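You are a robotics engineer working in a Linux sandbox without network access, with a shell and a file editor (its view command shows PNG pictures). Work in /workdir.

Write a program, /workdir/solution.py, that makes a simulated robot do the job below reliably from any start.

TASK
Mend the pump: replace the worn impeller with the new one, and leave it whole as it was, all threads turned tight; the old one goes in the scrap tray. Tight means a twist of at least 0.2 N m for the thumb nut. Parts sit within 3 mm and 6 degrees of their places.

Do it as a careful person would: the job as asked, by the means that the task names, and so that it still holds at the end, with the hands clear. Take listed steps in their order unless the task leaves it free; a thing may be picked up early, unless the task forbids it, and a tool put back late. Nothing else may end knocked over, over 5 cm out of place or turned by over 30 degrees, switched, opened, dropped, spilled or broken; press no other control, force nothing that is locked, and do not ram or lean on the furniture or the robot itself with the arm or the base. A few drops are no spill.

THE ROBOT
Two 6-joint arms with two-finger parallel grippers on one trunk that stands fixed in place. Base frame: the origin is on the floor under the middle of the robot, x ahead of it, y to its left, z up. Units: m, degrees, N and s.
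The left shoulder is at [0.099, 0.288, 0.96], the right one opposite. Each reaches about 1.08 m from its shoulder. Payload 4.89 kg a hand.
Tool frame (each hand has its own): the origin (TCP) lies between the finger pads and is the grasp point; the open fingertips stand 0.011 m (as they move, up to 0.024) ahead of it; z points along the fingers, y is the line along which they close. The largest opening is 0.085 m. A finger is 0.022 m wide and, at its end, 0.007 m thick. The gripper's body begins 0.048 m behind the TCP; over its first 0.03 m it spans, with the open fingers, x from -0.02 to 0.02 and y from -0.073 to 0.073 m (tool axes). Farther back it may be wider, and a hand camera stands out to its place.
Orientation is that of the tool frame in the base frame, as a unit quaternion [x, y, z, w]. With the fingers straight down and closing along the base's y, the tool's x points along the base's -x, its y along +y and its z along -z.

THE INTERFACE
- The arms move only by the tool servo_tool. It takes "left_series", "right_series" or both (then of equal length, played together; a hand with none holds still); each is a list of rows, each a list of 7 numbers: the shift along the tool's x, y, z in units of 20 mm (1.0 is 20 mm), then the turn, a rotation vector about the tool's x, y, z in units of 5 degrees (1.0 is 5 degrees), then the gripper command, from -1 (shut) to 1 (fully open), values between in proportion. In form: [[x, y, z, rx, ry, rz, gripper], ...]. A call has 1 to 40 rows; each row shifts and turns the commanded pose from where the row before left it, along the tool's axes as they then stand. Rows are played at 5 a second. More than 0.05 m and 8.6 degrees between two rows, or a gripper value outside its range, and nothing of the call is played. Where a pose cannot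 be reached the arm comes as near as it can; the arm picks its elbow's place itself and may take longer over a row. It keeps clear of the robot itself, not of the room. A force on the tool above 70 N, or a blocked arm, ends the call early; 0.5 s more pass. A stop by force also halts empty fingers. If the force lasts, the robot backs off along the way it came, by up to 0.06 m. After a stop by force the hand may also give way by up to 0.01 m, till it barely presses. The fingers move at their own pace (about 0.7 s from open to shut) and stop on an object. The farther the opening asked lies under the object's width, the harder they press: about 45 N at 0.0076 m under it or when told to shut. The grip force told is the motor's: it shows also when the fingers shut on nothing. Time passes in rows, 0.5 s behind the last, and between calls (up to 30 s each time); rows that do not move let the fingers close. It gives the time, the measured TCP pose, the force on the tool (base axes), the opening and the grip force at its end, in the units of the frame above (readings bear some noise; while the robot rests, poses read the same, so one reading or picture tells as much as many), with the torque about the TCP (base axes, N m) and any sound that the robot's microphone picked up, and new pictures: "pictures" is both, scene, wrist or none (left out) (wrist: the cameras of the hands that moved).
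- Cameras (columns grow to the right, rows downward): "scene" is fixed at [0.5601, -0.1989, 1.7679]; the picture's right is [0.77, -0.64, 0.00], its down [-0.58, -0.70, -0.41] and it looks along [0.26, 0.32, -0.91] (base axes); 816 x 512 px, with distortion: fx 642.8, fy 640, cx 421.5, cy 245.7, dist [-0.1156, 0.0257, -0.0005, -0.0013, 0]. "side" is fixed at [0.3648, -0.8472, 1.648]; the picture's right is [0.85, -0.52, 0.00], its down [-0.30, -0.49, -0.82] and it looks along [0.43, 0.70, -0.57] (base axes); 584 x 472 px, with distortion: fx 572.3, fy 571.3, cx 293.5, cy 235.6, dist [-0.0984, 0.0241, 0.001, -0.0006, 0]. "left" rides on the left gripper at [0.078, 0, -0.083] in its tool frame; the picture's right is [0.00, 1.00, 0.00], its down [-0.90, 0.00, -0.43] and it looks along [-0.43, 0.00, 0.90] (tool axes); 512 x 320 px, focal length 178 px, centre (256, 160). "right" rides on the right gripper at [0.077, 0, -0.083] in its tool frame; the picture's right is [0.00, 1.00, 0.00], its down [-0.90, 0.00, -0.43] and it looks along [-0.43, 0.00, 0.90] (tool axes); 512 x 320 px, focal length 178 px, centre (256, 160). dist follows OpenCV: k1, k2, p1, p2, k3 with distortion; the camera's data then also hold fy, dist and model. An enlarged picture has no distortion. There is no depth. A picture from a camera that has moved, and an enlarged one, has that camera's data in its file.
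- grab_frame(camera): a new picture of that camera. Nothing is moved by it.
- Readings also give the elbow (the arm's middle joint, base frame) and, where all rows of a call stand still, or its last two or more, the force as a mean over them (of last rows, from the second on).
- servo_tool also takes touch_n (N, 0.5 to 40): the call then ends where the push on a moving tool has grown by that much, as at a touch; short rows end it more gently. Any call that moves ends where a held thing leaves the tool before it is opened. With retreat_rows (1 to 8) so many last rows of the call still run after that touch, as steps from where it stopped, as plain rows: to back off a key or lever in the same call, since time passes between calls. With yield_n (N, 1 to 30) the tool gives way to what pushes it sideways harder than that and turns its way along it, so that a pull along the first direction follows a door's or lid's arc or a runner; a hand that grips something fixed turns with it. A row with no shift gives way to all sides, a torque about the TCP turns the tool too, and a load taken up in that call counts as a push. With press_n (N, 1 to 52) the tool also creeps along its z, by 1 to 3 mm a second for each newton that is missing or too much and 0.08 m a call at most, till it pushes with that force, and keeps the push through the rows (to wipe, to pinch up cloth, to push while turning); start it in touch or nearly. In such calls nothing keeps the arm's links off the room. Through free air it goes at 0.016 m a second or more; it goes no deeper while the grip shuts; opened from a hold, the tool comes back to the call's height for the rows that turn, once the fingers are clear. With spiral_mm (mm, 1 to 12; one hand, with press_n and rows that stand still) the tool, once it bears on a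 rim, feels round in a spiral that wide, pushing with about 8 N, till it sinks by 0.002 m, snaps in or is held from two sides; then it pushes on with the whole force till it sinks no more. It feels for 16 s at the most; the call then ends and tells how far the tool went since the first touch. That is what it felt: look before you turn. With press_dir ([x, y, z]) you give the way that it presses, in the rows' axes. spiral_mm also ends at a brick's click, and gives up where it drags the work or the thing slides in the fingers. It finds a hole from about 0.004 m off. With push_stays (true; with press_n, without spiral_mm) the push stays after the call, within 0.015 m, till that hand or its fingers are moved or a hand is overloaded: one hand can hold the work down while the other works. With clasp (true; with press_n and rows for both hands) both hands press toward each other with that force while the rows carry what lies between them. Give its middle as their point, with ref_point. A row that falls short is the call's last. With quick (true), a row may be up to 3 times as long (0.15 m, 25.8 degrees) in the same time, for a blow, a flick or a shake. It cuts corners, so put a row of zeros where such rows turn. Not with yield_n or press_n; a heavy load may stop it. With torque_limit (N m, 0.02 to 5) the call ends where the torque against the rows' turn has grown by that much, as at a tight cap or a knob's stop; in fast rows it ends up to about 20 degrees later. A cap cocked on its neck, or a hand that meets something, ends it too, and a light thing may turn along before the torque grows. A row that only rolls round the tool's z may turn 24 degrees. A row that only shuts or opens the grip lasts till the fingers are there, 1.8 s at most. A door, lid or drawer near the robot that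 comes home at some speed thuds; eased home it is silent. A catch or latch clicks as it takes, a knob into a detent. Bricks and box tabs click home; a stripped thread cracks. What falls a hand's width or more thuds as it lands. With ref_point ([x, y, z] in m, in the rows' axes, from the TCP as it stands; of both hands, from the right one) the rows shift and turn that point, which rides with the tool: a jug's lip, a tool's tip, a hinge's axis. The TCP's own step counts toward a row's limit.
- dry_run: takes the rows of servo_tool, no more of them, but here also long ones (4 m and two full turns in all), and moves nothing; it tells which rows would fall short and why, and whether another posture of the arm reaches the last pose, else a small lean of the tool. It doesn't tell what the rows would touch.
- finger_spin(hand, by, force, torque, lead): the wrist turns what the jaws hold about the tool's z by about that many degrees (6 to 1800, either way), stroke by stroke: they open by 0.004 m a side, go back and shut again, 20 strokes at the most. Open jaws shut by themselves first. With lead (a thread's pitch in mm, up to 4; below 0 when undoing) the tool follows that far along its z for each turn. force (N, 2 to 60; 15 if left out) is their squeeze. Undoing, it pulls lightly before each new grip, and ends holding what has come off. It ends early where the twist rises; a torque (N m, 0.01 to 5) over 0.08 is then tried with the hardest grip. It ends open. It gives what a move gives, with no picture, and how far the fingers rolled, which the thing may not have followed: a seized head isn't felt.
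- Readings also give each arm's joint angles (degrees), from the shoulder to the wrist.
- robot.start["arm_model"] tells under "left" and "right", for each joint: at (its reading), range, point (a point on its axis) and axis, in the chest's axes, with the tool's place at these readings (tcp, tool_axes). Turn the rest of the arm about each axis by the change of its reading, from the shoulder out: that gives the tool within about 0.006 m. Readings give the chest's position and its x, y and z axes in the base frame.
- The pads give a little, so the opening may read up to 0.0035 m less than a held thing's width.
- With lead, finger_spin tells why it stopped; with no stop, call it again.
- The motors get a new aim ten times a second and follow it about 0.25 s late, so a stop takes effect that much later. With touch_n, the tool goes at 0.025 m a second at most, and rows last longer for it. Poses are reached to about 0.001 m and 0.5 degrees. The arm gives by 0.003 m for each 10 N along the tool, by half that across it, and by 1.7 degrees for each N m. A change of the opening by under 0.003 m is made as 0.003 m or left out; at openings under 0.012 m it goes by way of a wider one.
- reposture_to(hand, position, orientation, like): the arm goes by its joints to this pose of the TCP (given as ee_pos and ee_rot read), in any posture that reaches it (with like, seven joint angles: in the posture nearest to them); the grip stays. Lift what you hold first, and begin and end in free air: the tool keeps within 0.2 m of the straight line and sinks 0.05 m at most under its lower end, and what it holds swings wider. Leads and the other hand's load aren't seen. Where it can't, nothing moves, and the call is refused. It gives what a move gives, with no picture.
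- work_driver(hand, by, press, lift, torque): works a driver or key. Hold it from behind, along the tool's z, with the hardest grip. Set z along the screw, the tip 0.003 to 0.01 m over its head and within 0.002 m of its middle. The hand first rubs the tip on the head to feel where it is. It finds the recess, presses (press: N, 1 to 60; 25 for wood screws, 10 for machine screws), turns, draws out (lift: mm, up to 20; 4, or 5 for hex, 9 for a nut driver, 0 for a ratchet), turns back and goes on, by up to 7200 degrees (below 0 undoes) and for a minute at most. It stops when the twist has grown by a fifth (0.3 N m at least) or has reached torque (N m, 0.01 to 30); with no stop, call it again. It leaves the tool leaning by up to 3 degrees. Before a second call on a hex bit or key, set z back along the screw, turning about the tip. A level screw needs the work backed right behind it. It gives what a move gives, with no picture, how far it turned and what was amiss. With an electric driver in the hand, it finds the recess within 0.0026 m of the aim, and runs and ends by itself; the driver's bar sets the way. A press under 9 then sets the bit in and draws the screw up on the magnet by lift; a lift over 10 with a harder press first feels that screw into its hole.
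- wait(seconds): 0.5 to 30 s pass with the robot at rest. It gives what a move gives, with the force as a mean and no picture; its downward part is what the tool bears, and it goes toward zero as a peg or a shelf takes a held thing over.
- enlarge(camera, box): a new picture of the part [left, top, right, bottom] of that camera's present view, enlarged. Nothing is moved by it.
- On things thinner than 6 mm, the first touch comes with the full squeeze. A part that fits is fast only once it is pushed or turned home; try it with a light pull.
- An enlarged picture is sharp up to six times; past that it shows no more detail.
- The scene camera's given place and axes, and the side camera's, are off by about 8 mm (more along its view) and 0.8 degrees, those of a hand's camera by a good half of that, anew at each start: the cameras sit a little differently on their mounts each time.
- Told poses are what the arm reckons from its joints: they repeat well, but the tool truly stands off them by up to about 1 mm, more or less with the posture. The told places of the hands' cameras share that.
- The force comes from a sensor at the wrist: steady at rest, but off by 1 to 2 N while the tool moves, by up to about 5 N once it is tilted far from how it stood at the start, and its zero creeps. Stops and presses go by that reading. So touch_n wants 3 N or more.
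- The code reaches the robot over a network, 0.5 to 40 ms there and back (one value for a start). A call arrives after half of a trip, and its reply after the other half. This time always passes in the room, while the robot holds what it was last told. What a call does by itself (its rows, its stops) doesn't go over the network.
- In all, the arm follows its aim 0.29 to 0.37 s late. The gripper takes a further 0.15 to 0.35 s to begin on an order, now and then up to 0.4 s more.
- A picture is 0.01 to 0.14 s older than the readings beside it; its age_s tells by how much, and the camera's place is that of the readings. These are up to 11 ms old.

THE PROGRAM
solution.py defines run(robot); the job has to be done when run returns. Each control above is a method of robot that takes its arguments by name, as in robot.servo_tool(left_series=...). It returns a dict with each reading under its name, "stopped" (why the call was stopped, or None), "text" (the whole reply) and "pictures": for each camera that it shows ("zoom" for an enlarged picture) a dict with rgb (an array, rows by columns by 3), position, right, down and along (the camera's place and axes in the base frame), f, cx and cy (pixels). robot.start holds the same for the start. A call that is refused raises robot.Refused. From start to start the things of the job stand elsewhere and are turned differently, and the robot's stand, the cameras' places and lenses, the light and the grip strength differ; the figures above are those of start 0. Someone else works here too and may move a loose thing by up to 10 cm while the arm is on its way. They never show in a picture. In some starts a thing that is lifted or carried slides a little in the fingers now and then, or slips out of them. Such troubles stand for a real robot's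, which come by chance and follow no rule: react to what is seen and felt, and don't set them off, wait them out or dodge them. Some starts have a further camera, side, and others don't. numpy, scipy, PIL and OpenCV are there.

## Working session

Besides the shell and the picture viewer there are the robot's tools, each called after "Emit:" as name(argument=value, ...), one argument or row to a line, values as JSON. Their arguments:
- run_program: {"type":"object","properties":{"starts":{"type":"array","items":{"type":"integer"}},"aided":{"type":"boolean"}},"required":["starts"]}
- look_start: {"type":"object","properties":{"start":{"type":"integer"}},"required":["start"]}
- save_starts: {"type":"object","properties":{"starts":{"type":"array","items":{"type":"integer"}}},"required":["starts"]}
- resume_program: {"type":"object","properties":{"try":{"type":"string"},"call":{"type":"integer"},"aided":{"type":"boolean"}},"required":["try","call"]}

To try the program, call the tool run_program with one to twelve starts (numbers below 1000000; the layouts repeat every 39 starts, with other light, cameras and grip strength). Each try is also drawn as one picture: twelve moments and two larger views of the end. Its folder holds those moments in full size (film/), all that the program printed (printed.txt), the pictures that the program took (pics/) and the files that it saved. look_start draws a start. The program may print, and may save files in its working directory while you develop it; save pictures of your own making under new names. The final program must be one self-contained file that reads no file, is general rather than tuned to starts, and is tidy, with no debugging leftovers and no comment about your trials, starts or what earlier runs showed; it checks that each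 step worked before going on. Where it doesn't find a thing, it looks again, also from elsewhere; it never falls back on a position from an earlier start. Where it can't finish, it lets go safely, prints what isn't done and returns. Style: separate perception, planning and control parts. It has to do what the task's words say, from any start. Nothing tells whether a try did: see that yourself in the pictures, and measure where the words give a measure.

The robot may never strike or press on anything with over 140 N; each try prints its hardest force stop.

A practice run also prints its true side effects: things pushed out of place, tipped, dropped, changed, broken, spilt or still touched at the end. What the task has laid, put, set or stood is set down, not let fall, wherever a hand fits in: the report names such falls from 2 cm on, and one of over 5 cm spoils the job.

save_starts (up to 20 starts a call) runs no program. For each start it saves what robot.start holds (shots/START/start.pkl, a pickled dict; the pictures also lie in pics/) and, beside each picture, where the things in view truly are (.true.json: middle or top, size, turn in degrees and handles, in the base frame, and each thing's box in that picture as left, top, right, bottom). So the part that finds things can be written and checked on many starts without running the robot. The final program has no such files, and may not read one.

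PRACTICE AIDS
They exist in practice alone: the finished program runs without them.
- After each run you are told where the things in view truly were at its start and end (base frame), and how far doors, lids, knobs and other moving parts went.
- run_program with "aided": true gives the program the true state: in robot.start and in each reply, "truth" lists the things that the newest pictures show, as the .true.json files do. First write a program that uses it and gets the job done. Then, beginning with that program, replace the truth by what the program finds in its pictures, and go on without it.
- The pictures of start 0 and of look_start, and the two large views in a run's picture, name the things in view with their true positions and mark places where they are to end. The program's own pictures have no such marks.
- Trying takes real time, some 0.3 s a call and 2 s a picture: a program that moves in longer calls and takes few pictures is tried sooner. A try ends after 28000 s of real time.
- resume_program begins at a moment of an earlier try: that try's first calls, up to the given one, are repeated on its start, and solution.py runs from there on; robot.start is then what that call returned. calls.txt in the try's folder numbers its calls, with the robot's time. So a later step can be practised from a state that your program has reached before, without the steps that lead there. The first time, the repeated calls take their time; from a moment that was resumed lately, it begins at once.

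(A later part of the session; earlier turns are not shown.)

Emit:
run_program(
  starts=[838279,955479,856941,741493,132528,74479,610159,387360,860378,295290,266089,100635],
  aided=false,
)

```text
start 838279: the program ran to its end; ended at 800 s after 433 calls; force stops 0; side effects: none; picture: runs/037_start838279/film.png
truly, at the start (base frame, m): new impeller middle [0.74, 0.031, 0.739], turned 6.0 degrees; pump cover middle [0.829, 0.16, 0.821], turned -90.0 degrees; thumb nut middle [0.835, 0.22, 0.809], turned -90.0 degrees; thumb nut middle [0.835, 0.1, 0.809], turned -90.0 degrees; scrap tray top [0.907, -0.057, 0.729], turned 126.0 degrees; scrap tray middle [0.907, -0.057, 0.737], turned 126.0 degrees
truly, at the end (base frame, m): new impeller middle [0.835, 0.16, 0.791], turned 0.0 degrees; pump cover middle [0.829, 0.159, 0.821], turned -90.0 degrees; thumb nut middle [0.835, 0.22, 0.81], turned -55.0 degrees; thumb nut middle [0.835, 0.1, 0.809], turned 157.0 degrees; worn impeller middle [0.907, -0.057, 0.743], turned -165.0 degrees; scrap tray top [0.907, -0.057, 0.729], turned 126.0 degrees
Done: find the pump, the new impeller and the tray.
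Done: take off the first nut.
Done: take off the second nut.
Done: take off the cover.
Done: take off the inlet plate.
Done: put the worn impeller in the scrap tray.
Done: fit the new impeller.
Done: fit the inlet plate.
Done: fit the cover.
Done: make sure of the inlet plate.
Done: start the first nut.
Done: screw down the second nut.
Done: screw down the first nut.
The first nut bears a twist of 0.36 N m.
The second nut bears a twist of 0.36 N m.
Done: tighten both nuts.

start 955479: the program ran to its end; ended at 846 s after 440 calls; force stops 0; side effects: none; picture: runs/037_start955479/film.png
truly, at the start (base frame, m): new impeller middle [0.678, -0.129, 0.739], turned -117.0 degrees; pump cover middle [0.829, 0.16, 0.821], turned -90.0 degrees; thumb nut middle [0.835, 0.22, 0.809], turned -90.0 degrees; thumb nut middle [0.835, 0.1, 0.809], turned -90.0 degrees; scrap tray top [0.855, -0.28, 0.729], turned -90.0 degrees
truly, at the end (base frame, m): new impeller middle [0.835, 0.16, 0.791], turned -90.0 degrees; pump cover middle [0.829, 0.16, 0.821], turned -90.0 degrees; thumb nut middle [0.835, 0.22, 0.81], turned -63.0 degrees; thumb nut middle [0.835, 0.1, 0.809], turned 162.0 degrees; worn impeller middle [0.853, -0.28, 0.743], turned -180.0 degrees; scrap tray top [0.855, -0.28, 0.729], turned -90.0 degrees
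Done: find the pump, the new impeller and the tray.
Done: take off the first nut.
Done: take off the second nut.
Done: take off the cover.
Done: take off the inlet plate.
Done: put the worn impeller in the scrap tray.
Looking for the new impeller.
Done: fit the new impeller.
Done: fit the inlet plate.
Done: fit the cover.
Done: make sure of the inlet plate.
Done: start the first nut.
Done: screw down the second nut.
Done: screw down the first nut.
The first nut bears a twist of 0.38 N m.
The second nut bears a twist of 0.41 N m.
Done: tighten both nuts.

start 856941: the program ran to its end; ended at 842 s after 440 calls; force stops 0; side effects: none; picture: runs/037_start856941/film.png
truly, at the start (base frame, m): new impeller middle [0.799, 0.105, 0.739], turned -140.0 degrees; inlet plate middle [0.835, 0.26, 0.799], turned -90.0 degrees; pump cover middle [0.829, 0.26, 0.821], turned -90.0 degrees; thumb nut middle [0.835, 0.32, 0.809], turned -90.0 degrees; thumb nut middle [0.835, 0.2, 0.809], turned -90.0 degrees; scrap tray top [0.855, -0.18, 0.729], turned -90.0 degrees
truly, at the end (base frame, m): new impeller middle [0.835, 0.26, 0.791], turned -90.0 degrees; inlet plate middle [0.836, 0.261, 0.799], turned -90.0 degrees; pump cover middle [0.829, 0.259, 0.821], turned -90.0 degrees; thumb nut middle [0.835, 0.32, 0.81], turned -51.0 degrees; thumb nut middle [0.835, 0.2, 0.809], turned 135.0 degrees; worn impeller middle [0.855, -0.18, 0.743], turned -75.0 degrees; scrap tray top [0.855, -0.18, 0.729], turned -90.0 degrees
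Done: find the pump, the new impeller and the tray.
Done: take off the first nut.
Done: take off the second nut.
Done: take off the cover.
Done: take off the inlet plate.
Looking for the worn impeller.
Done: put the worn impeller in the scrap tray.
Done: fit the new impeller.
Done: fit the inlet plate.
Done: fit the cover.
Done: make sure of the inlet plate.
Done: start the first nut.
Done: screw down the second nut.
Done: screw down the first nut.
The first nut bears a twist of 0.36 N m.
The second nut bears a twist of 0.40 N m.
Done: tighten both nuts.

start 741493: the program ran to its end; ended at 802 s after 430 calls; force stops 0; side effects: none; picture: runs/037_start741493/film.png
truly, at the start (base frame, m): new impeller middle [0.809, -0.035, 0.739], turned 80.0 degrees; inlet plate middle [0.835, 0.16, 0.799], turned -90.0 degrees; pump cover middle [0.829, 0.16, 0.821], turned -90.0 degrees; thumb nut middle [0.835, 0.22, 0.809], turned -90.0 degrees; thumb nut middle [0.835, 0.1, 0.809], turned -90.0 degrees; scrap tray top [0.855, -0.28, 0.729], turned -90.0 degrees
truly, at the end (base frame, m): new impeller middle [0.835, 0.159, 0.791], turned 89.0 degrees; inlet plate middle [0.835, 0.159, 0.799], turned -90.0 degrees; pump cover middle [0.829, 0.159, 0.821], turned -90.0 degrees; thumb nut middle [0.835, 0.22, 0.81], turned -63.0 degrees; thumb nut middle [0.835, 0.1, 0.809], turned 167.0 degrees; worn impeller middle [0.856, -0.28, 0.743], turned -90.0 degrees; scrap tray top [0.855, -0.28, 0.729], turned -90.0 degrees
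Done: find the pump, the new impeller and the tray.
Done: take off the first nut.
Done: take off the second nut.
Done: take off the cover.
Done: take off the inlet plate.
Done: put the worn impeller in the scrap tray.
Done: fit the new impeller.
Done: fit the inlet plate.
Done: fit the cover.
Done: make sure of the inlet plate.
Done: start the first nut.
Done: screw down the second nut.
Done: screw down the first nut.
The first nut bears a twist of 0.44 N m.
The second nut bears a twist of 0.38 N m.
Done: tighten both nuts.

start 132528: the program ran to its end; ended at 851 s after 449 calls; force stops 0; side effects: none; picture: runs/037_start132528/film.png
truly, at the start (base frame, m): new impeller middle [0.833, -0.07, 0.739], turned 75.0 degrees; inlet plate middle [0.835, 0.11, 0.799], turned -90.0 degrees; pump cover middle [0.829, 0.11, 0.821], turned -90.0 degrees; thumb nut middle [0.835, 0.17, 0.809], turned -90.0 degrees; thumb nut middle [0.835, 0.05, 0.809], turned -90.0 degrees; scrap tray top [0.734, -0.229, 0.729], turned -105.0 degrees; scrap tray middle [0.734, -0.229, 0.737], turned -105.0 degrees
truly, at the end (base frame, m): new impeller middle [0.835, 0.11, 0.791], turned 90.0 degrees; inlet plate middle [0.835, 0.11, 0.799], turned -90.0 degrees; pump cover middle [0.829, 0.11, 0.821], turned -90.0 degrees; thumb nut middle [0.835, 0.17, 0.81], turned -54.0 degrees; thumb nut middle [0.835, 0.05, 0.809], turned 169.0 degrees; worn impeller middle [0.733, -0.23, 0.743], turned 180.0 degrees; scrap tray top [0.734, -0.229, 0.729], turned -105.0 degrees
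Done: find the pump, the new impeller and the tray.
Done: take off the first nut.
Done: take off the second nut.
Done: take off the cover.
Done: take off the inlet plate.
Done: put the worn impeller in the scrap tray.
Done: fit the new impeller.
Done: fit the inlet plate.
Done: fit the cover.
Done: make sure of the inlet plate.
Done: start the first nut.
Done: screw down the second nut.
Done: screw down the first nut.
The first nut bears a twist of 0.36 N m.
The second nut bears a twist of 0.37 N m.
Done: tighten both nuts.

start 74479: the program ran to its end; ended at 858 s after 451 calls; force stops 0; side effects: none; picture: runs/037_start74479/film.png
truly, at the start (base frame, m): new impeller middle [0.811, -0.249, 0.739], turned -3.0 degrees; inlet plate middle [0.835, 0.11, 0.799], turned -90.0 degrees; pump cover middle [0.829, 0.11, 0.821], turned -90.0 degrees; thumb nut middle [0.835, 0.17, 0.809], turned -90.0 degrees; thumb nut middle [0.835, 0.05, 0.809], turned -90.0 degrees; scrap tray top [0.729, -0.057, 0.729], turned -16.0 degrees; scrap tray middle [0.729, -0.057, 0.737], turned -16.0 degrees
truly, at the end (base frame, m): new impeller middle [0.835, 0.11, 0.791], turned 90.0 degrees; pump cover middle [0.829, 0.109, 0.821], turned -90.0 degrees; thumb nut middle [0.835, 0.17, 0.81], turned -59.0 degrees; thumb nut middle [0.835, 0.05, 0.809], turned 151.0 degrees; worn impeller middle [0.729, -0.057, 0.743], turned -121.0 degrees; scrap tray top [0.729, -0.057, 0.729], turned -16.0 degrees
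Done: find the pump, the new impeller and the tray.
Done: take off the first nut.
Done: take off the second nut.
Done: take off the cover.
Done: take off the inlet plate.
Done: put the worn impeller in the scrap tray.
Setback: the new impeller slipped out of the fingers.
Looking for the new impeller.
Done: fit the new impeller.
Done: fit the inlet plate.
Done: fit the cover.
Done: make sure of the inlet plate.
Done: start the first nut.
Done: screw down the second nut.
Done: screw down the first nut.
The first nut bears a twist of 0.44 N m.
The second nut bears a twist of 0.41 N m.
Done: tighten both nuts.

start 610159: the program ran to its end; ended at 2777 s after 854 calls; force stops 0; side effects: pump nut1 on the floor; picture: runs/037_start610159/film.png
truly, at the start (base frame, m): new impeller middle [0.781, -0.168, 0.739], turned -7.0 degrees; pump cover middle [0.879, 0.11, 0.821], turned -90.0 degrees; thumb nut middle [0.885, 0.17, 0.809], turned -90.0 degrees; thumb nut middle [0.885, 0.05, 0.809], turned -90.0 degrees; scrap tray top [0.926, -0.117, 0.729], turned 58.0 degrees
truly, at the end (base frame, m): new impeller middle [0.781, -0.168, 0.739], turned -7.0 degrees; inlet plate middle [0.885, 0.11, 0.799], turned -90.0 degrees; pump cover middle [0.879, 0.109, 0.821], turned -90.0 degrees; thumb nut middle [0.916, 0.27, 0.733], turned -59.0 degrees; scrap tray top [0.926, -0.117, 0.729], turned 58.0 degrees
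Done: find the pump, the new impeller and the tray.
Done: take off the first nut.
Setback: the second nut slipped out of the fingers.
Looking for the second nut.
Setback: the second nut is not to be found.
Looking for the second nut.
Setback: the second nut is not to be found.
Looking for the second nut.
Setback: the second nut is not to be found.
Looking for the second nut.
Setback: the second nut is not to be found.
Looking for the second nut.
Setback: the second nut is not to be found.
Looking for the second nut.
Setback: the second nut is not to be found.
Looking for the second nut.
Setback: the second nut is not to be found.
Giving up, as there were too many setbacks. Not done: take off the second nut; take off the cover; take off the inlet plate; put the worn impeller in the scrap tray; fit the new impeller; fit the inlet plate; fit the cover; make sure of the inlet plate; start the first nut; screw down the second nut; screw down the first nut; tighten both nuts.

start 387360: the program ran to its end; ended at 995 s after 536 calls; force stops 0; side effects: none; picture: runs/037_start387360/film.png
truly, at the start (base frame, m): new impeller middle [0.945, -0.057, 0.739], turned 136.0 degrees; pump cover middle [0.829, 0.06, 0.821], turned -90.0 degrees; thumb nut middle [0.835, 0.12, 0.809], turned -90.0 degrees; thumb nut middle [0.835, 0.0, 0.809], turned -90.0 degrees; scrap tray top [0.83, -0.286, 0.729], turned 155.0 degrees; scrap tray middle [0.83, -0.286, 0.737], turned 155.0 degrees
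truly, at the end (base frame, m): new impeller middle [0.835, 0.06, 0.791], turned 90.0 degrees; inlet plate middle [0.835, 0.06, 0.799], turned -97.0 degrees; pump cover middle [0.829, 0.059, 0.821], turned -90.0 degrees; thumb nut middle [0.835, 0.12, 0.81], turned -56.0 degrees; thumb nut middle [0.835, 0.0, 0.809], turned -145.0 degrees; worn impeller middle [0.83, -0.286, 0.743], turned -90.0 degrees; scrap tray top [0.83, -0.286, 0.729], turned 155.0 degrees
Done: find the pump, the new impeller and the tray.
Done: take off the first nut.
Done: take off the second nut.
Done: take off the cover.
Done: take off the inlet plate.
Done: put the worn impeller in the scrap tray.
Done: fit the new impeller.
Done: fit the inlet plate.
Done: fit the cover.
Done: make sure of the inlet plate.
Setback: the first nut slipped out of the fingers.
Looking for the first nut.
The first nut lies tilted by 179 degrees.
Looking for the first nut.
The first nut lies tilted by 90 degrees.
Looking for the first nut.
Done: start the first nut.
Setback: the second nut slipped out of the fingers.
Looking for the second nut.
Done: screw down the second nut.
Done: screw down the first nut.
The first nut bears a twist of 0.39 N m.
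The second nut bears a twist of 0.41 N m.
Done: tighten both nuts.

start 860378: the program ran to its end; ended at 850 s after 457 calls; force stops 0; side effects: none; picture: runs/037_start860378/film.png
truly, at the start (base frame, m): new impeller middle [0.894, 0.08, 0.739], turned 0.0 degrees; pump cover middle [0.829, 0.21, 0.821], turned -90.0 degrees; thumb nut middle [0.835, 0.27, 0.809], turned -90.0 degrees; thumb nut middle [0.835, 0.15, 0.809], turned -90.0 degrees; scrap tray top [0.882, -0.095, 0.729], turned 110.0 degrees; scrap tray middle [0.882, -0.095, 0.737], turned 110.0 degrees
truly, at the end (base frame, m): new impeller middle [0.835, 0.209, 0.791], turned 0.0 degrees; inlet plate middle [0.835, 0.21, 0.799], turned -90.0 degrees; pump cover middle [0.829, 0.209, 0.821], turned -90.0 degrees; thumb nut middle [0.835, 0.27, 0.81], turned -66.0 degrees; thumb nut middle [0.835, 0.15, 0.809], turned 169.0 degrees; worn impeller middle [0.883, -0.095, 0.743], turned -165.0 degrees; scrap tray top [0.882, -0.095, 0.729], turned 110.0 degrees
Done: find the pump, the new impeller and the tray.
Done: take off the first nut.
Done: take off the second nut.
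Done: take off the cover.
Done: take off the inlet plate.
Done: put the worn impeller in the scrap tray.
Setback: the new impeller is not seen between the fingers.
Looking for the new impeller.
Done: fit the new impeller.
Done: fit the inlet plate.
Done: fit the cover.
Done: make sure of the inlet plate.
Done: start the first nut.
Done: screw down the second nut.
Done: screw down the first nut.
The first nut bears a twist of 0.36 N m.
The second nut bears a twist of 0.38 N m.
Done: tighten both nuts.

start 295290: the program ran to its end; ended at 911 s after 485 calls; force stops 0; side effects: none; picture: runs/037_start295290/film.png
truly, at the start (base frame, m): new impeller middle [0.699, 0.037, 0.739], turned -6.0 degrees; pump cover middle [0.829, 0.21, 0.821], turned -90.0 degrees; thumb nut middle [0.835, 0.27, 0.809], turned -90.0 degrees; thumb nut middle [0.835, 0.15, 0.809], turned -90.0 degrees; scrap tray top [0.855, -0.23, 0.729], turned -90.0 degrees
truly, at the end (base frame, m): new impeller middle [0.835, 0.21, 0.791], turned 0.0 degrees; inlet plate middle [0.835, 0.21, 0.799], turned -90.0 degrees; pump cover middle [0.829, 0.209, 0.821], turned -90.0 degrees; thumb nut middle [0.835, 0.27, 0.81], turned -65.0 degrees; thumb nut middle [0.835, 0.15, 0.809], turned 151.0 degrees; worn impeller middle [0.856, -0.23, 0.743], turned 180.0 degrees; scrap tray top [0.855, -0.23, 0.729], turned -90.0 degrees
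Done: find the pump, the new impeller and the tray.
Done: take off the first nut.
Done: take off the second nut.
Done: take off the cover.
Done: take off the inlet plate.
Done: put the worn impeller in the scrap tray.
Setback: the new impeller is not seen between the fingers.
Looking for the new impeller.
Setback: the new impeller does not sit right.
Looking for the new impeller.
Done: fit the new impeller.
Done: fit the inlet plate.
Done: fit the cover.
Done: make sure of the inlet plate.
Done: start the first nut.
Done: screw down the second nut.
Done: screw down the first nut.
The first nut bears a twist of 0.39 N m.
The second nut bears a twist of 0.41 N m.
Done: tighten both nuts.

start 266089: the program ran to its end; ended at 796 s after 432 calls; force stops 0; side effects: none; picture: runs/037_start266089/film.png
truly, at the start (base frame, m): new impeller middle [0.822, -0.01, 0.739], turned -20.0 degrees; inlet plate middle [0.835, 0.16, 0.799], turned -90.0 degrees; pump cover middle [0.829, 0.16, 0.821], turned -90.0 degrees; thumb nut middle [0.835, 0.22, 0.809], turned -90.0 degrees; thumb nut middle [0.835, 0.1, 0.809], turned -90.0 degrees; scrap tray top [0.855, -0.28, 0.729], turned -90.0 degrees
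truly, at the end (base frame, m): new impeller middle [0.835, 0.16, 0.791], turned 0.0 degrees; pump cover middle [0.829, 0.159, 0.821], turned -90.0 degrees; thumb nut middle [0.835, 0.22, 0.81], turned -62.0 degrees; thumb nut middle [0.835, 0.1, 0.809], turned 168.0 degrees; worn impeller middle [0.852, -0.28, 0.743], turned 179.0 degrees; scrap tray top [0.855, -0.28, 0.729], turned -90.0 degrees
Done: find the pump, the new impeller and the tray.
Done: take off the first nut.
Done: take off the second nut.
Done: take off the cover.
Done: take off the inlet plate.
Done: put the worn impeller in the scrap tray.
Done: fit the new impeller.
Done: fit the inlet plate.
Done: fit the cover.
Done: make sure of the inlet plate.
Done: start the first nut.
Done: screw down the second nut.
Done: screw down the first nut.
The first nut bears a twist of 0.52 N m.
The second nut bears a twist of 0.40 N m.
Done: tighten both nuts.

start 100635: the program ran to its end; ended at 875 s after 460 calls; force stops 0; side effects: none; picture: runs/037_start100635/film.png
truly, at the start (base frame, m): new impeller middle [0.827, -0.163, 0.739], turned -77.0 degrees; pump cover middle [0.829, 0.11, 0.821], turned -90.0 degrees; thumb nut middle [0.835, 0.17, 0.809], turned -90.0 degrees; thumb nut middle [0.835, 0.05, 0.809], turned -90.0 degrees; scrap tray top [0.855, -0.33, 0.729], turned -90.0 degrees; scrap tray middle [0.855, -0.33, 0.737], turned -90.0 degrees
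truly, at the end (base frame, m): new impeller middle [0.835, 0.11, 0.791], turned -90.0 degrees; pump cover middle [0.829, 0.109, 0.821], turned -90.0 degrees; thumb nut middle [0.835, 0.17, 0.81], turned -60.0 degrees; thumb nut middle [0.835, 0.05, 0.809], turned 166.0 degrees; worn impeller middle [0.853, -0.33, 0.743], turned -180.0 degrees; scrap tray top [0.855, -0.33, 0.729], turned -90.0 degrees
Done: find the pump, the new impeller and the tray.
Done: take off the first nut.
Done: take off the second nut.
Done: take off the cover.
Done: take off the inlet plate.
Done: put the worn impeller in the scrap tray.
Setback: the new impeller is not seen between the fingers.
Looking for the new impeller.
Done: fit the new impeller.
Done: fit the inlet plate.
Done: fit the cover.
Done: make sure of the inlet plate.
Done: start the first nut.
Done: screw down the second nut.
Done: screw down the first nut.
The first nut bears a twist of 0.41 N m.
The second nut bears a twist of 0.37 N m.
Done: tighten both nuts.
```

View /workdir/runs/037_start610159/film.png

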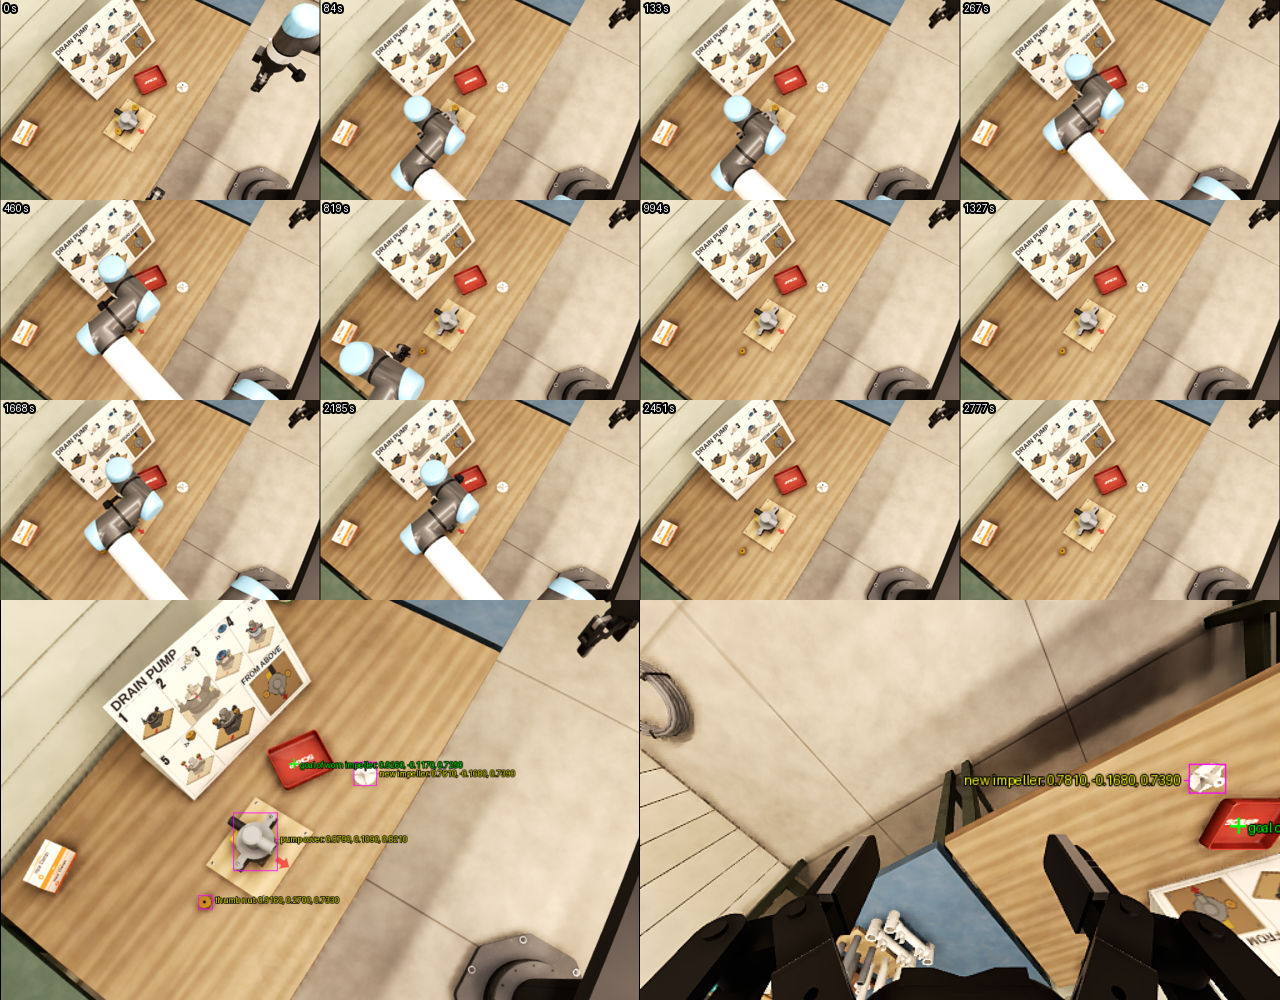

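View /workdir/runs/037_start387360/film.png

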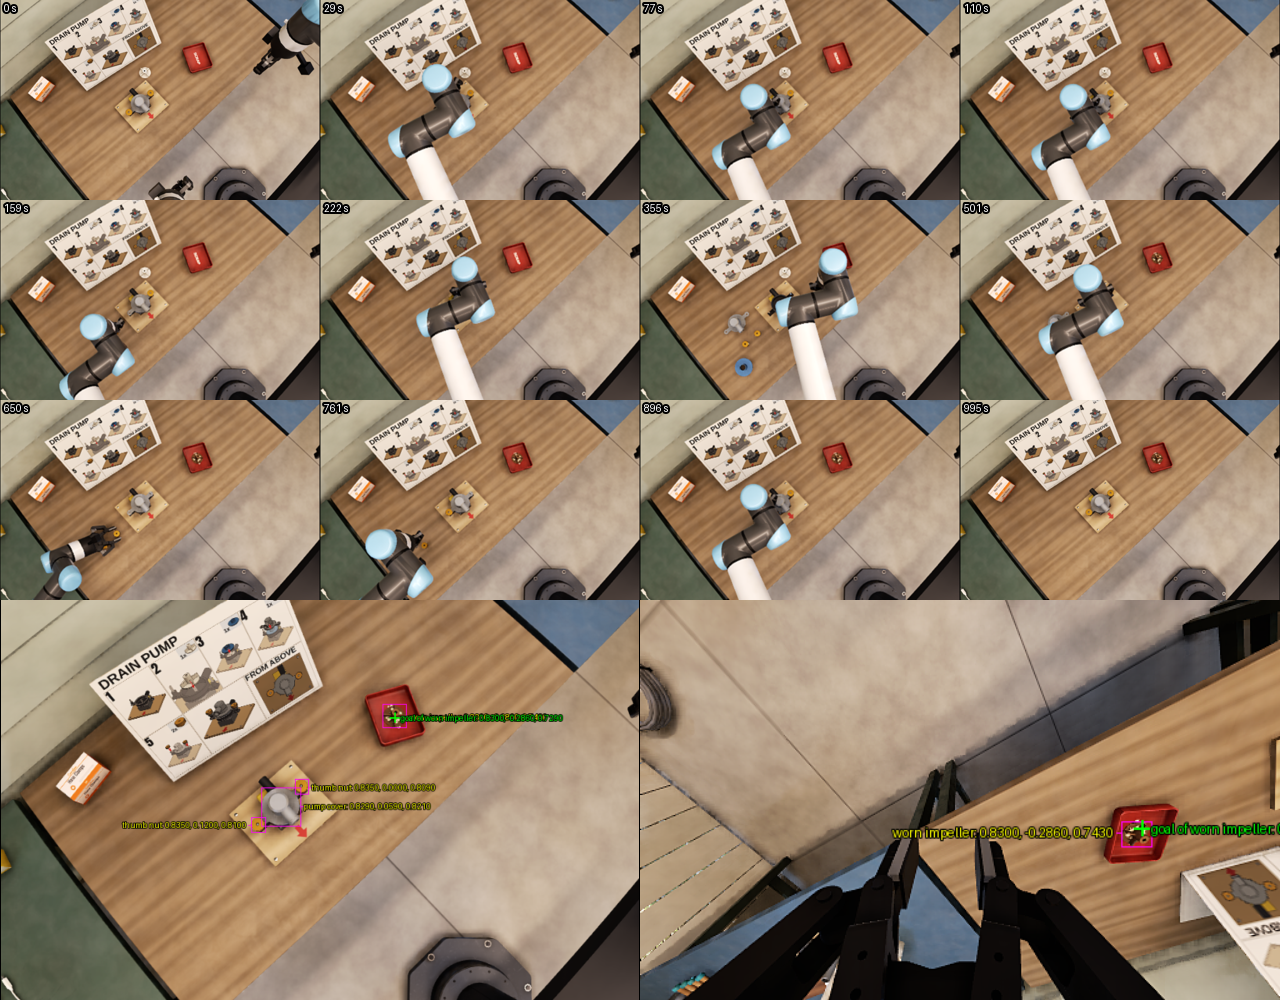

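```bash
cd /workdir && cat src/a_shapes.py
```

```text
"""Mend the pump: swap the worn impeller for the new one and screw the pump together again.

The parts of this file: poses, the shapes of the things, perception, planning, control, the job.
Lengths are in metres and angles in degrees; only the shapes are written down in millimetres.
"""
from contextlib import contextmanager, suppress
from dataclasses import dataclass, field
from functools import cache, partial
from itertools import chain, islice, product

import cv2
import numpy as np
from numpy.lib.stride_tricks import sliding_window_view
from numpy.linalg import inv, norm
from scipy.spatial.transform import Rotation

MM = 0.001


class Setback(Exception):
    """A step went wrong in a way that another attempt may mend."""


class Unfinished(Exception):
    """The job cannot be finished."""


# ======================================================================================
# Poses (4 x 4 matrices)
# ======================================================================================

def pose(position=(0, 0, 0), turn=(0, 0, 0)):
    """The pose with this position and rotation vector."""
    matrix = np.eye(4)
    matrix[:3, :3] = Rotation.from_rotvec(np.radians(turn)).as_matrix()
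    matrix[:3, 3] = position
    return matrix


def upright(position=(0, 0, 0), yaw=0.0):
    return pose(position, (0, 0, yaw))


def levelled(matrix, height=None):
    """The upright pose with the same yaw and position, or at another height."""
    return upright((*matrix[:2, 3], matrix[2, 3] if height is None else height), yaw_of(matrix))


def raised(matrix, height):
    return pose((0, 0, height)) @ matrix


def nudged(matrix, change):
    """The pose shifted by change[:3] and turned about its own origin by change[3:], in outer axes."""
    result = pose(turn=change[3:]) @ matrix
    result[:3, 3] = matrix[:3, 3] + change[:3]
    return result


def apply(matrix, points):
    return np.asarray(points) @ matrix[:3, :3].T + matrix[:3, 3]


def turn_of(matrix):
    return np.degrees(Rotation.from_matrix(matrix[:3, :3]).as_rotvec())


def yaw_of(matrix):
    """The turn about the vertical, judged by the y axis, which a tilted hand keeps level."""
    return np.degrees(np.arctan2(-matrix[0, 1], matrix[1, 1]))


def tilt_of(tool):
    """How far a hand is tilted about its closing line, its tips forward and its camera down."""
    return np.degrees(np.arctan2(-tool[2, 0], -tool[2, 2]))


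def lean_of(matrix):
    """The angle between the z axis and straight up."""
    return np.degrees(np.arccos(np.clip(matrix[2, 2], -1, 1)))


def apart(first, second):
    """The level distance between two poses."""
    return norm(first[:2, 3] - second[:2, 3])


def wrapped(angle, period=360.0):
    return (angle + period / 2) % period - period / 2


# ======================================================================================
# Shapes (origin in the middle of the foot, z up)
# ======================================================================================

def arc(z, radius, centre=(0, 0), span=(0, 360)):
    """Points on a level arc, as rows of x, y, z and heading."""
    count = max(int(np.ptp(span) / 22), int(radius * np.radians(np.ptp(span)) / 2.5))
    angles = span[0] + (np.arange(count) + 0.5) / count * np.ptp(span)
    return np.c_[centre[0] + radius * np.cos(np.radians(angles)),
                 centre[1] + radius * np.sin(np.radians(angles)), np.full(count, z), angles + 90]


def lines(z, *corners, spacing=2.5):
    """Points on level lines from corner to corner, as rows of x, y, z and heading."""
    rows = []
    for start, end in zip(np.array(corners[:-1], float), np.array(corners[1:], float)):
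        count = max(3, int(norm(end - start) / spacing))
        heading = np.degrees(np.arctan2(end[1] - start[1], end[0] - start[0]))
        rows += [[*(start + (i + 0.5) / count * (end - start)), z, heading] for i in range(count)]
    return np.array(rows)


def rectangle(z, half_x, half_y, corner=0.0, spacing=2.5):
    """Points on the straight sides of a level rectangle whose corners may be rounded."""
    x, y = half_x - corner, half_y - corner
    return around(2, lines(z, (half_x, -y), (half_x, y), spacing=spacing),
                  lines(z, (-x, half_y), (x, half_y), spacing=spacing))


def around(count, *edges):
    """These edges repeated evenly round the z axis."""
    edges = np.vstack(edges)
    return np.vstack([np.c_[apply(upright(yaw=yaw), edges[:, :3]), edges[:, 3] + yaw]
                      for yaw in np.arange(count) * 360 / count])


def hidden_by_solids(solids, points, eye):
    """Which points have one of these upright cylinders between them and the eye."""
    start, way = points[:, None], (eye - points)[:, None]
    rise = np.where(abs(way[..., 2]) < 1e-6, 1e-6, way[..., 2])
    ends = (solids[:, 3] + 0.3 * MM - start[..., 2]) / rise, (solids[:, 4] - 0.3 * MM - start[..., 2]) / rise
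    enter, leave = np.maximum(np.minimum(*ends), 0), np.maximum(*ends)
    to_axis = solids[:, :2] - start[..., :2]
    nearest = (to_axis * way[..., :2]).sum(-1) / ((way[..., :2] ** 2).sum(-1) + 1e-12)
    nearest = np.minimum(np.maximum(nearest, enter), leave)
    miss = norm(to_axis - nearest[..., None] * way[..., :2], axis=-1)
    return ((leave > enter) & (miss < solids[:, 2] - 0.4 * MM)).any(1)


class Shape:
    """What is known of a kind of thing: its sharp edges, its bulk and how it is held.

    solids: upright cylinders (x, y, radius, bottom, top) that stand for its bulk.
    period: the turn after which it looks the same; 0 for a round thing.
    pinches: how thick it is where the fingers take it, and the height of their tips; from above, from beneath.
    face, redness: points on its surface and the range of log(red / green) there.
    softness: how far its edges may seem to be off.
    """

    def __init__(self, edges, solids, period, pinches=((0, 0),), face=None, redness=None, softness=0.35):
        edges = np.vstack(edges)
        self.points = edges[:, :3] * MM
        self.headings = edges[:, 3]
        self.tangents = np.c_[np.cos(np.radians(self.headings)), np.sin(np.radians(self.headings)),
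                              np.zeros(len(edges))]
        self.solids = np.array(solids, float) * MM
        self.radius = norm(self.points[:, :2], axis=1).max()
        self.height = self.solids[:, 4].max()
        self.middle = np.array([0, 0, self.height / 2])
        self.period = period
        self.pinches = np.array(pinches) * MM
        self.width = self.pinches[0, 0]
        self.face = None if face is None else face[:, :3] * MM
        self.redness = redness
        self.softness = softness * MM

    def pinch(self, grip):
        """The thickness and tip height for a tool at this pose in the shape's frame."""
        return self.pinches[-1 if grip[2, 2] > 0 else 0]

    def shows(self, points, place, eye):
        """Which of its own points the shape at this pose does not hide from the eye."""
        return ~hidden_by_solids(self.solids, points, apply(inv(place), eye))

    def resting(self, attitude, position):
        """The pose with this attitude, the middle over the position and the lowest point at its height."""
        offset = [*apply(attitude, self.middle)[:2], apply(attitude, self.points)[:, 2].min()]
        return pose(position - offset) @ attitude


def lifted(edges, x=0, y=0, z=0):
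    return [edge + [x, y, z, 0] for edge in edges]


def stacked(solids, x=0, y=0, z=0):
    return [np.add(solid, [x, y, 0, z, z]) for solid in solids]


# Where the parts sit in the pump, whose spout points along its -x.
STUD_Y, STUD_TOP = 60, 90.5
IMPELLER_Z, PLATE_Z, COVER_Z, NUT_Z = 51.8, 62, 71, 76

NUT_EDGES = [arc(17.5, 13.05), arc(17.5, 3.2), arc(6.7, 13.4)]
NUT_SOLIDS = [(0, 0, 13.2, 6.7, 17.5), (0, 0, 7, 0, 6.7)]
COVER_EDGES = [arc(49.8, 17.05), arc(45.9, 21.05), arc(4.5, 40.05),
               around(2, arc(4.9, 10.35, (0, STUD_Y), (-30, 210)),
                      lines(4.9, (8.1, 41), (8.1, 52)), lines(4.9, (-8.1, 41), (-8.1, 52)))]
SPOUT_EDGES = [lines(34.2, (-25, y), (-43, y), spacing=1) for y in (-11.8, 11.8)] + [
    lines(z, (x, -4), (x, 4), spacing=1) for x, z in ((-44.8, 47.5), (-47.5, 47.5), (-52, 45.7))]
COVER_SOLIDS = [(0, 0, 40, 0, 4.5), (0, 0, 21, 4.5, 45.9), (0, 0, 17, 45.9, 49.8),
                (-26, 0, 10.5, 23, 45), (-34, 0, 10.5, 23, 45), (-42, 0, 10.5, 23, 45),
                (0, STUD_Y, 10.3, 0, 4.5), (0, -STUD_Y, 10.3, 0, 4.5)]
IMPELLER_EDGES = [arc(0, 5.2), arc(0, 27), arc(2.7, 27), arc(28, 8.85), rectangle(28, 3.3, 3.3, spacing=1.5),
                  around(4, lines(14, (8.2, 10.2), (18.1, 20.1)), lines(14, (10.2, 8.2), (20.1, 18.1)))]
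IMPELLER_SOLIDS = [(0, 0, 27, 0, 2.7), (0, 0, 8.85, 2.7, 28)]
BODY_EDGES = [rectangle(8, 80, 95, spacing=6),
              around(2, arc(10.7, 3.95, (68, 83)), arc(10.7, 3.95, (68, -83))),
              lines(8, (-50, 5.9), (-61.5, 5.9), (-61.5, 15), (-78.5, 0),
                    (-61.5, -15), (-61.5, -5.9), (-50, -5.9))]
BODY_SOLIDS = ([(0, 0, 40, 8, 67), (52, 0, 14, 8, 67), (70, 0, 12, 45, 67)]
               + [(0, y, radius, 8, top) for y in (-STUD_Y, STUD_Y) for radius, top in ((3, STUD_TOP), (10, 70))]
               + [(x, y, 24, 0, 8) for x in np.linspace(-58, 58, 5) for y in np.linspace(-73, 73, 6)])
IMPELLER_FACE = np.vstack([arc(28, 6.8), arc(0, 15)])

NUT = Shape(NUT_EDGES + [arc(0.4, 7), arc(0, 4.2), arc(6.7, 7.05)], NUT_SOLIDS, 0, [(26.4, 5), (26.4, 16)])
COVER = Shape(COVER_EDGES + SPOUT_EDGES + [around(2, arc(4.9, 3.4, (0, STUD_Y))), arc(0, 39.6), arc(0, 16.7)],
              COVER_SOLIDS, 360, [(42, 28), (80, 15)], np.vstack([arc(4.5, 32), arc(0, 32)]), (-0.15, 0.32))
PLATE = Shape([arc(5, 39), arc(8, 39), arc(24.2, 15.2), arc(24.2, 11.85), arc(0, 33), arc(0, 11.85)],
              [(0, 0, 33, 0, 5), (0, 0, 39, 5, 8), (0, 0, 15.2, 8, 24.2)], 0, [(30.2, 11), (78, 18)],
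              np.vstack([arc(8, 27), arc(0, 22)]), (-3, -0.15))
NEW_IMPELLER = Shape(IMPELLER_EDGES, IMPELLER_SOLIDS, 90, [(18.2, 17), (54, 12.5)], IMPELLER_FACE, (-1, 0.32))
WORN_IMPELLER = Shape(IMPELLER_EDGES, IMPELLER_SOLIDS, 90, [(18.2, 17), (54, 12.5)], IMPELLER_FACE, (0.2, 3))
TRAY_FLOOR, TRAY_INSIDE = 4 * MM, np.array([58, 48]) * MM
TRAY = Shape([rectangle(25, 64.7, 54.7, 10, 4), rectangle(25, 62, 52, 10, 4), rectangle(5, 61, 51, 10, 6)],
             [(x, y, 2.4, 0, 25) for x, y, _, _ in rectangle(0, 63.5, 53.5, spacing=4)], 180,
             face=rectangle(4, 45, 35, spacing=10), redness=(0.55, 3), softness=1.5)
PUMP_BODY = Shape(BODY_EDGES, BODY_SOLIDS, 360)
WHOLE_PUMP = Shape(BODY_EDGES + lifted(COVER_EDGES, z=COVER_Z)
                   + lifted(NUT_EDGES[:2], y=STUD_Y, z=NUT_Z) + lifted(NUT_EDGES[:2], y=-STUD_Y, z=NUT_Z),
                   BODY_SOLIDS + stacked(COVER_SOLIDS, z=COVER_Z)
                   + stacked(NUT_SOLIDS, y=STUD_Y, z=NUT_Z) + stacked(NUT_SOLIDS, y=-STUD_Y, z=NUT_Z), 360)


def finger_tip(gap):
    """How far the finger tips stand ahead of the TCP; the fingers swing on links as they shut."""
    return min(np.sqrt(57.15 ** 2 - (gap / MM / 2 - 4.9) ** 2) - 32, 24.3) * MM
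```

```bash
cd /workdir && sed -n 120,175p runs/037_start610159/calls.txt | cut -c1-260; ls runs/037_start610159/pics | head -60; ls runs/037_start610159/film
```

```text
120 274.0 s servo_tool
121 274.0 s grab_frame
122 274.0 s enlarge
123 299.1 s servo_tool
124 299.1 s grab_frame
125 299.8 s grab_frame
126 304.9 s servo_tool
127 305.0 s enlarge
128 308.1 s servo_tool
129 308.2 s enlarge
130 313.5 s servo_tool
131 318.0 s servo_tool
132 322.2 s servo_tool
133 322.3 s enlarge
134 325.4 s servo_tool
135 325.5 s enlarge
136 332.8 s servo_tool
137 334.9 s servo_tool
138 335.0 s grab_frame
139 335.0 s enlarge
140 337.8 s servo_tool
141 337.8 s enlarge
142 341.6 s servo_tool
143 341.6 s enlarge
144 366.1 s servo_tool
145 366.2 s enlarge
146 372.0 s servo_tool
147 372.0 s enlarge
148 382.9 s servo_tool
149 387.4 s servo_tool
150 387.4 s grab_frame
151 387.4 s enlarge
152 392.5 s servo_tool
153 396.8 s servo_tool
154 396.8 s enlarge
155 399.8 s servo_tool
156 399.9 s enlarge
157 421.2 s servo_tool
158 427.2 s servo_tool
159 427.2 s grab_frame
160 427.2 s enlarge
161 430.3 s servo_tool
162 431.4 s servo_tool
163 431.4 s enlarge
164 432.6 s servo_tool
165 438.8 s servo_tool
166 438.8 s enlarge
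167 459.6 s servo_tool
168 463.5 s servo_tool
169 463.6 s grab_frame
170 463.6 s enlarge
171 475.2 s servo_tool
172 475.2 s enlarge
173 478.4 s servo_tool
174 478.4 s enlarge
175 485.7 s servo_tool
000_left.json
000_left.png
000_right.json
000_right.png
000_scene.json
000_scene.png
000_side.json
000_side.png
001_left.json
001_left.png
002_right.json
002_right.png
006_scene.json
006_scene.png
007_side.json
007_side.png
010_zoom.json
010_zoom.png
019_zoom.json
019_zoom.png
022_zoom.json
022_zoom.png
024_zoom.json
024_zoom.png
027_zoom.json
027_zoom.png
029_zoom.json
029_zoom.png
033_zoom.json
033_zoom.png
039_zoom.json
039_zoom.png
093_zoom.json
093_zoom.png
099_zoom.json
099_zoom.png
102_zoom.json
102_zoom.png
152_left.json
152_left.png
153_zoom.json
153_zoom.png
156_scene.json
156_scene.png
157_side.json
157_side.png
159_zoom.json
159_zoom.png
161_zoom.json
161_zoom.png
166_zoom.json
166_zoom.png
168_zoom.json
168_zoom.png
172_left.json
172_left.png
173_zoom.json
173_zoom.png
175_zoom.json
175_zoom.png
00_0s.png
01_84s.png
02_133s.png
03_267s.png
04_460s.png
05_819s.png
06_994s.png
07_1327s.png
08_1668s.png
09_2185s.png
10_2451s.png
11_2777s.png
```

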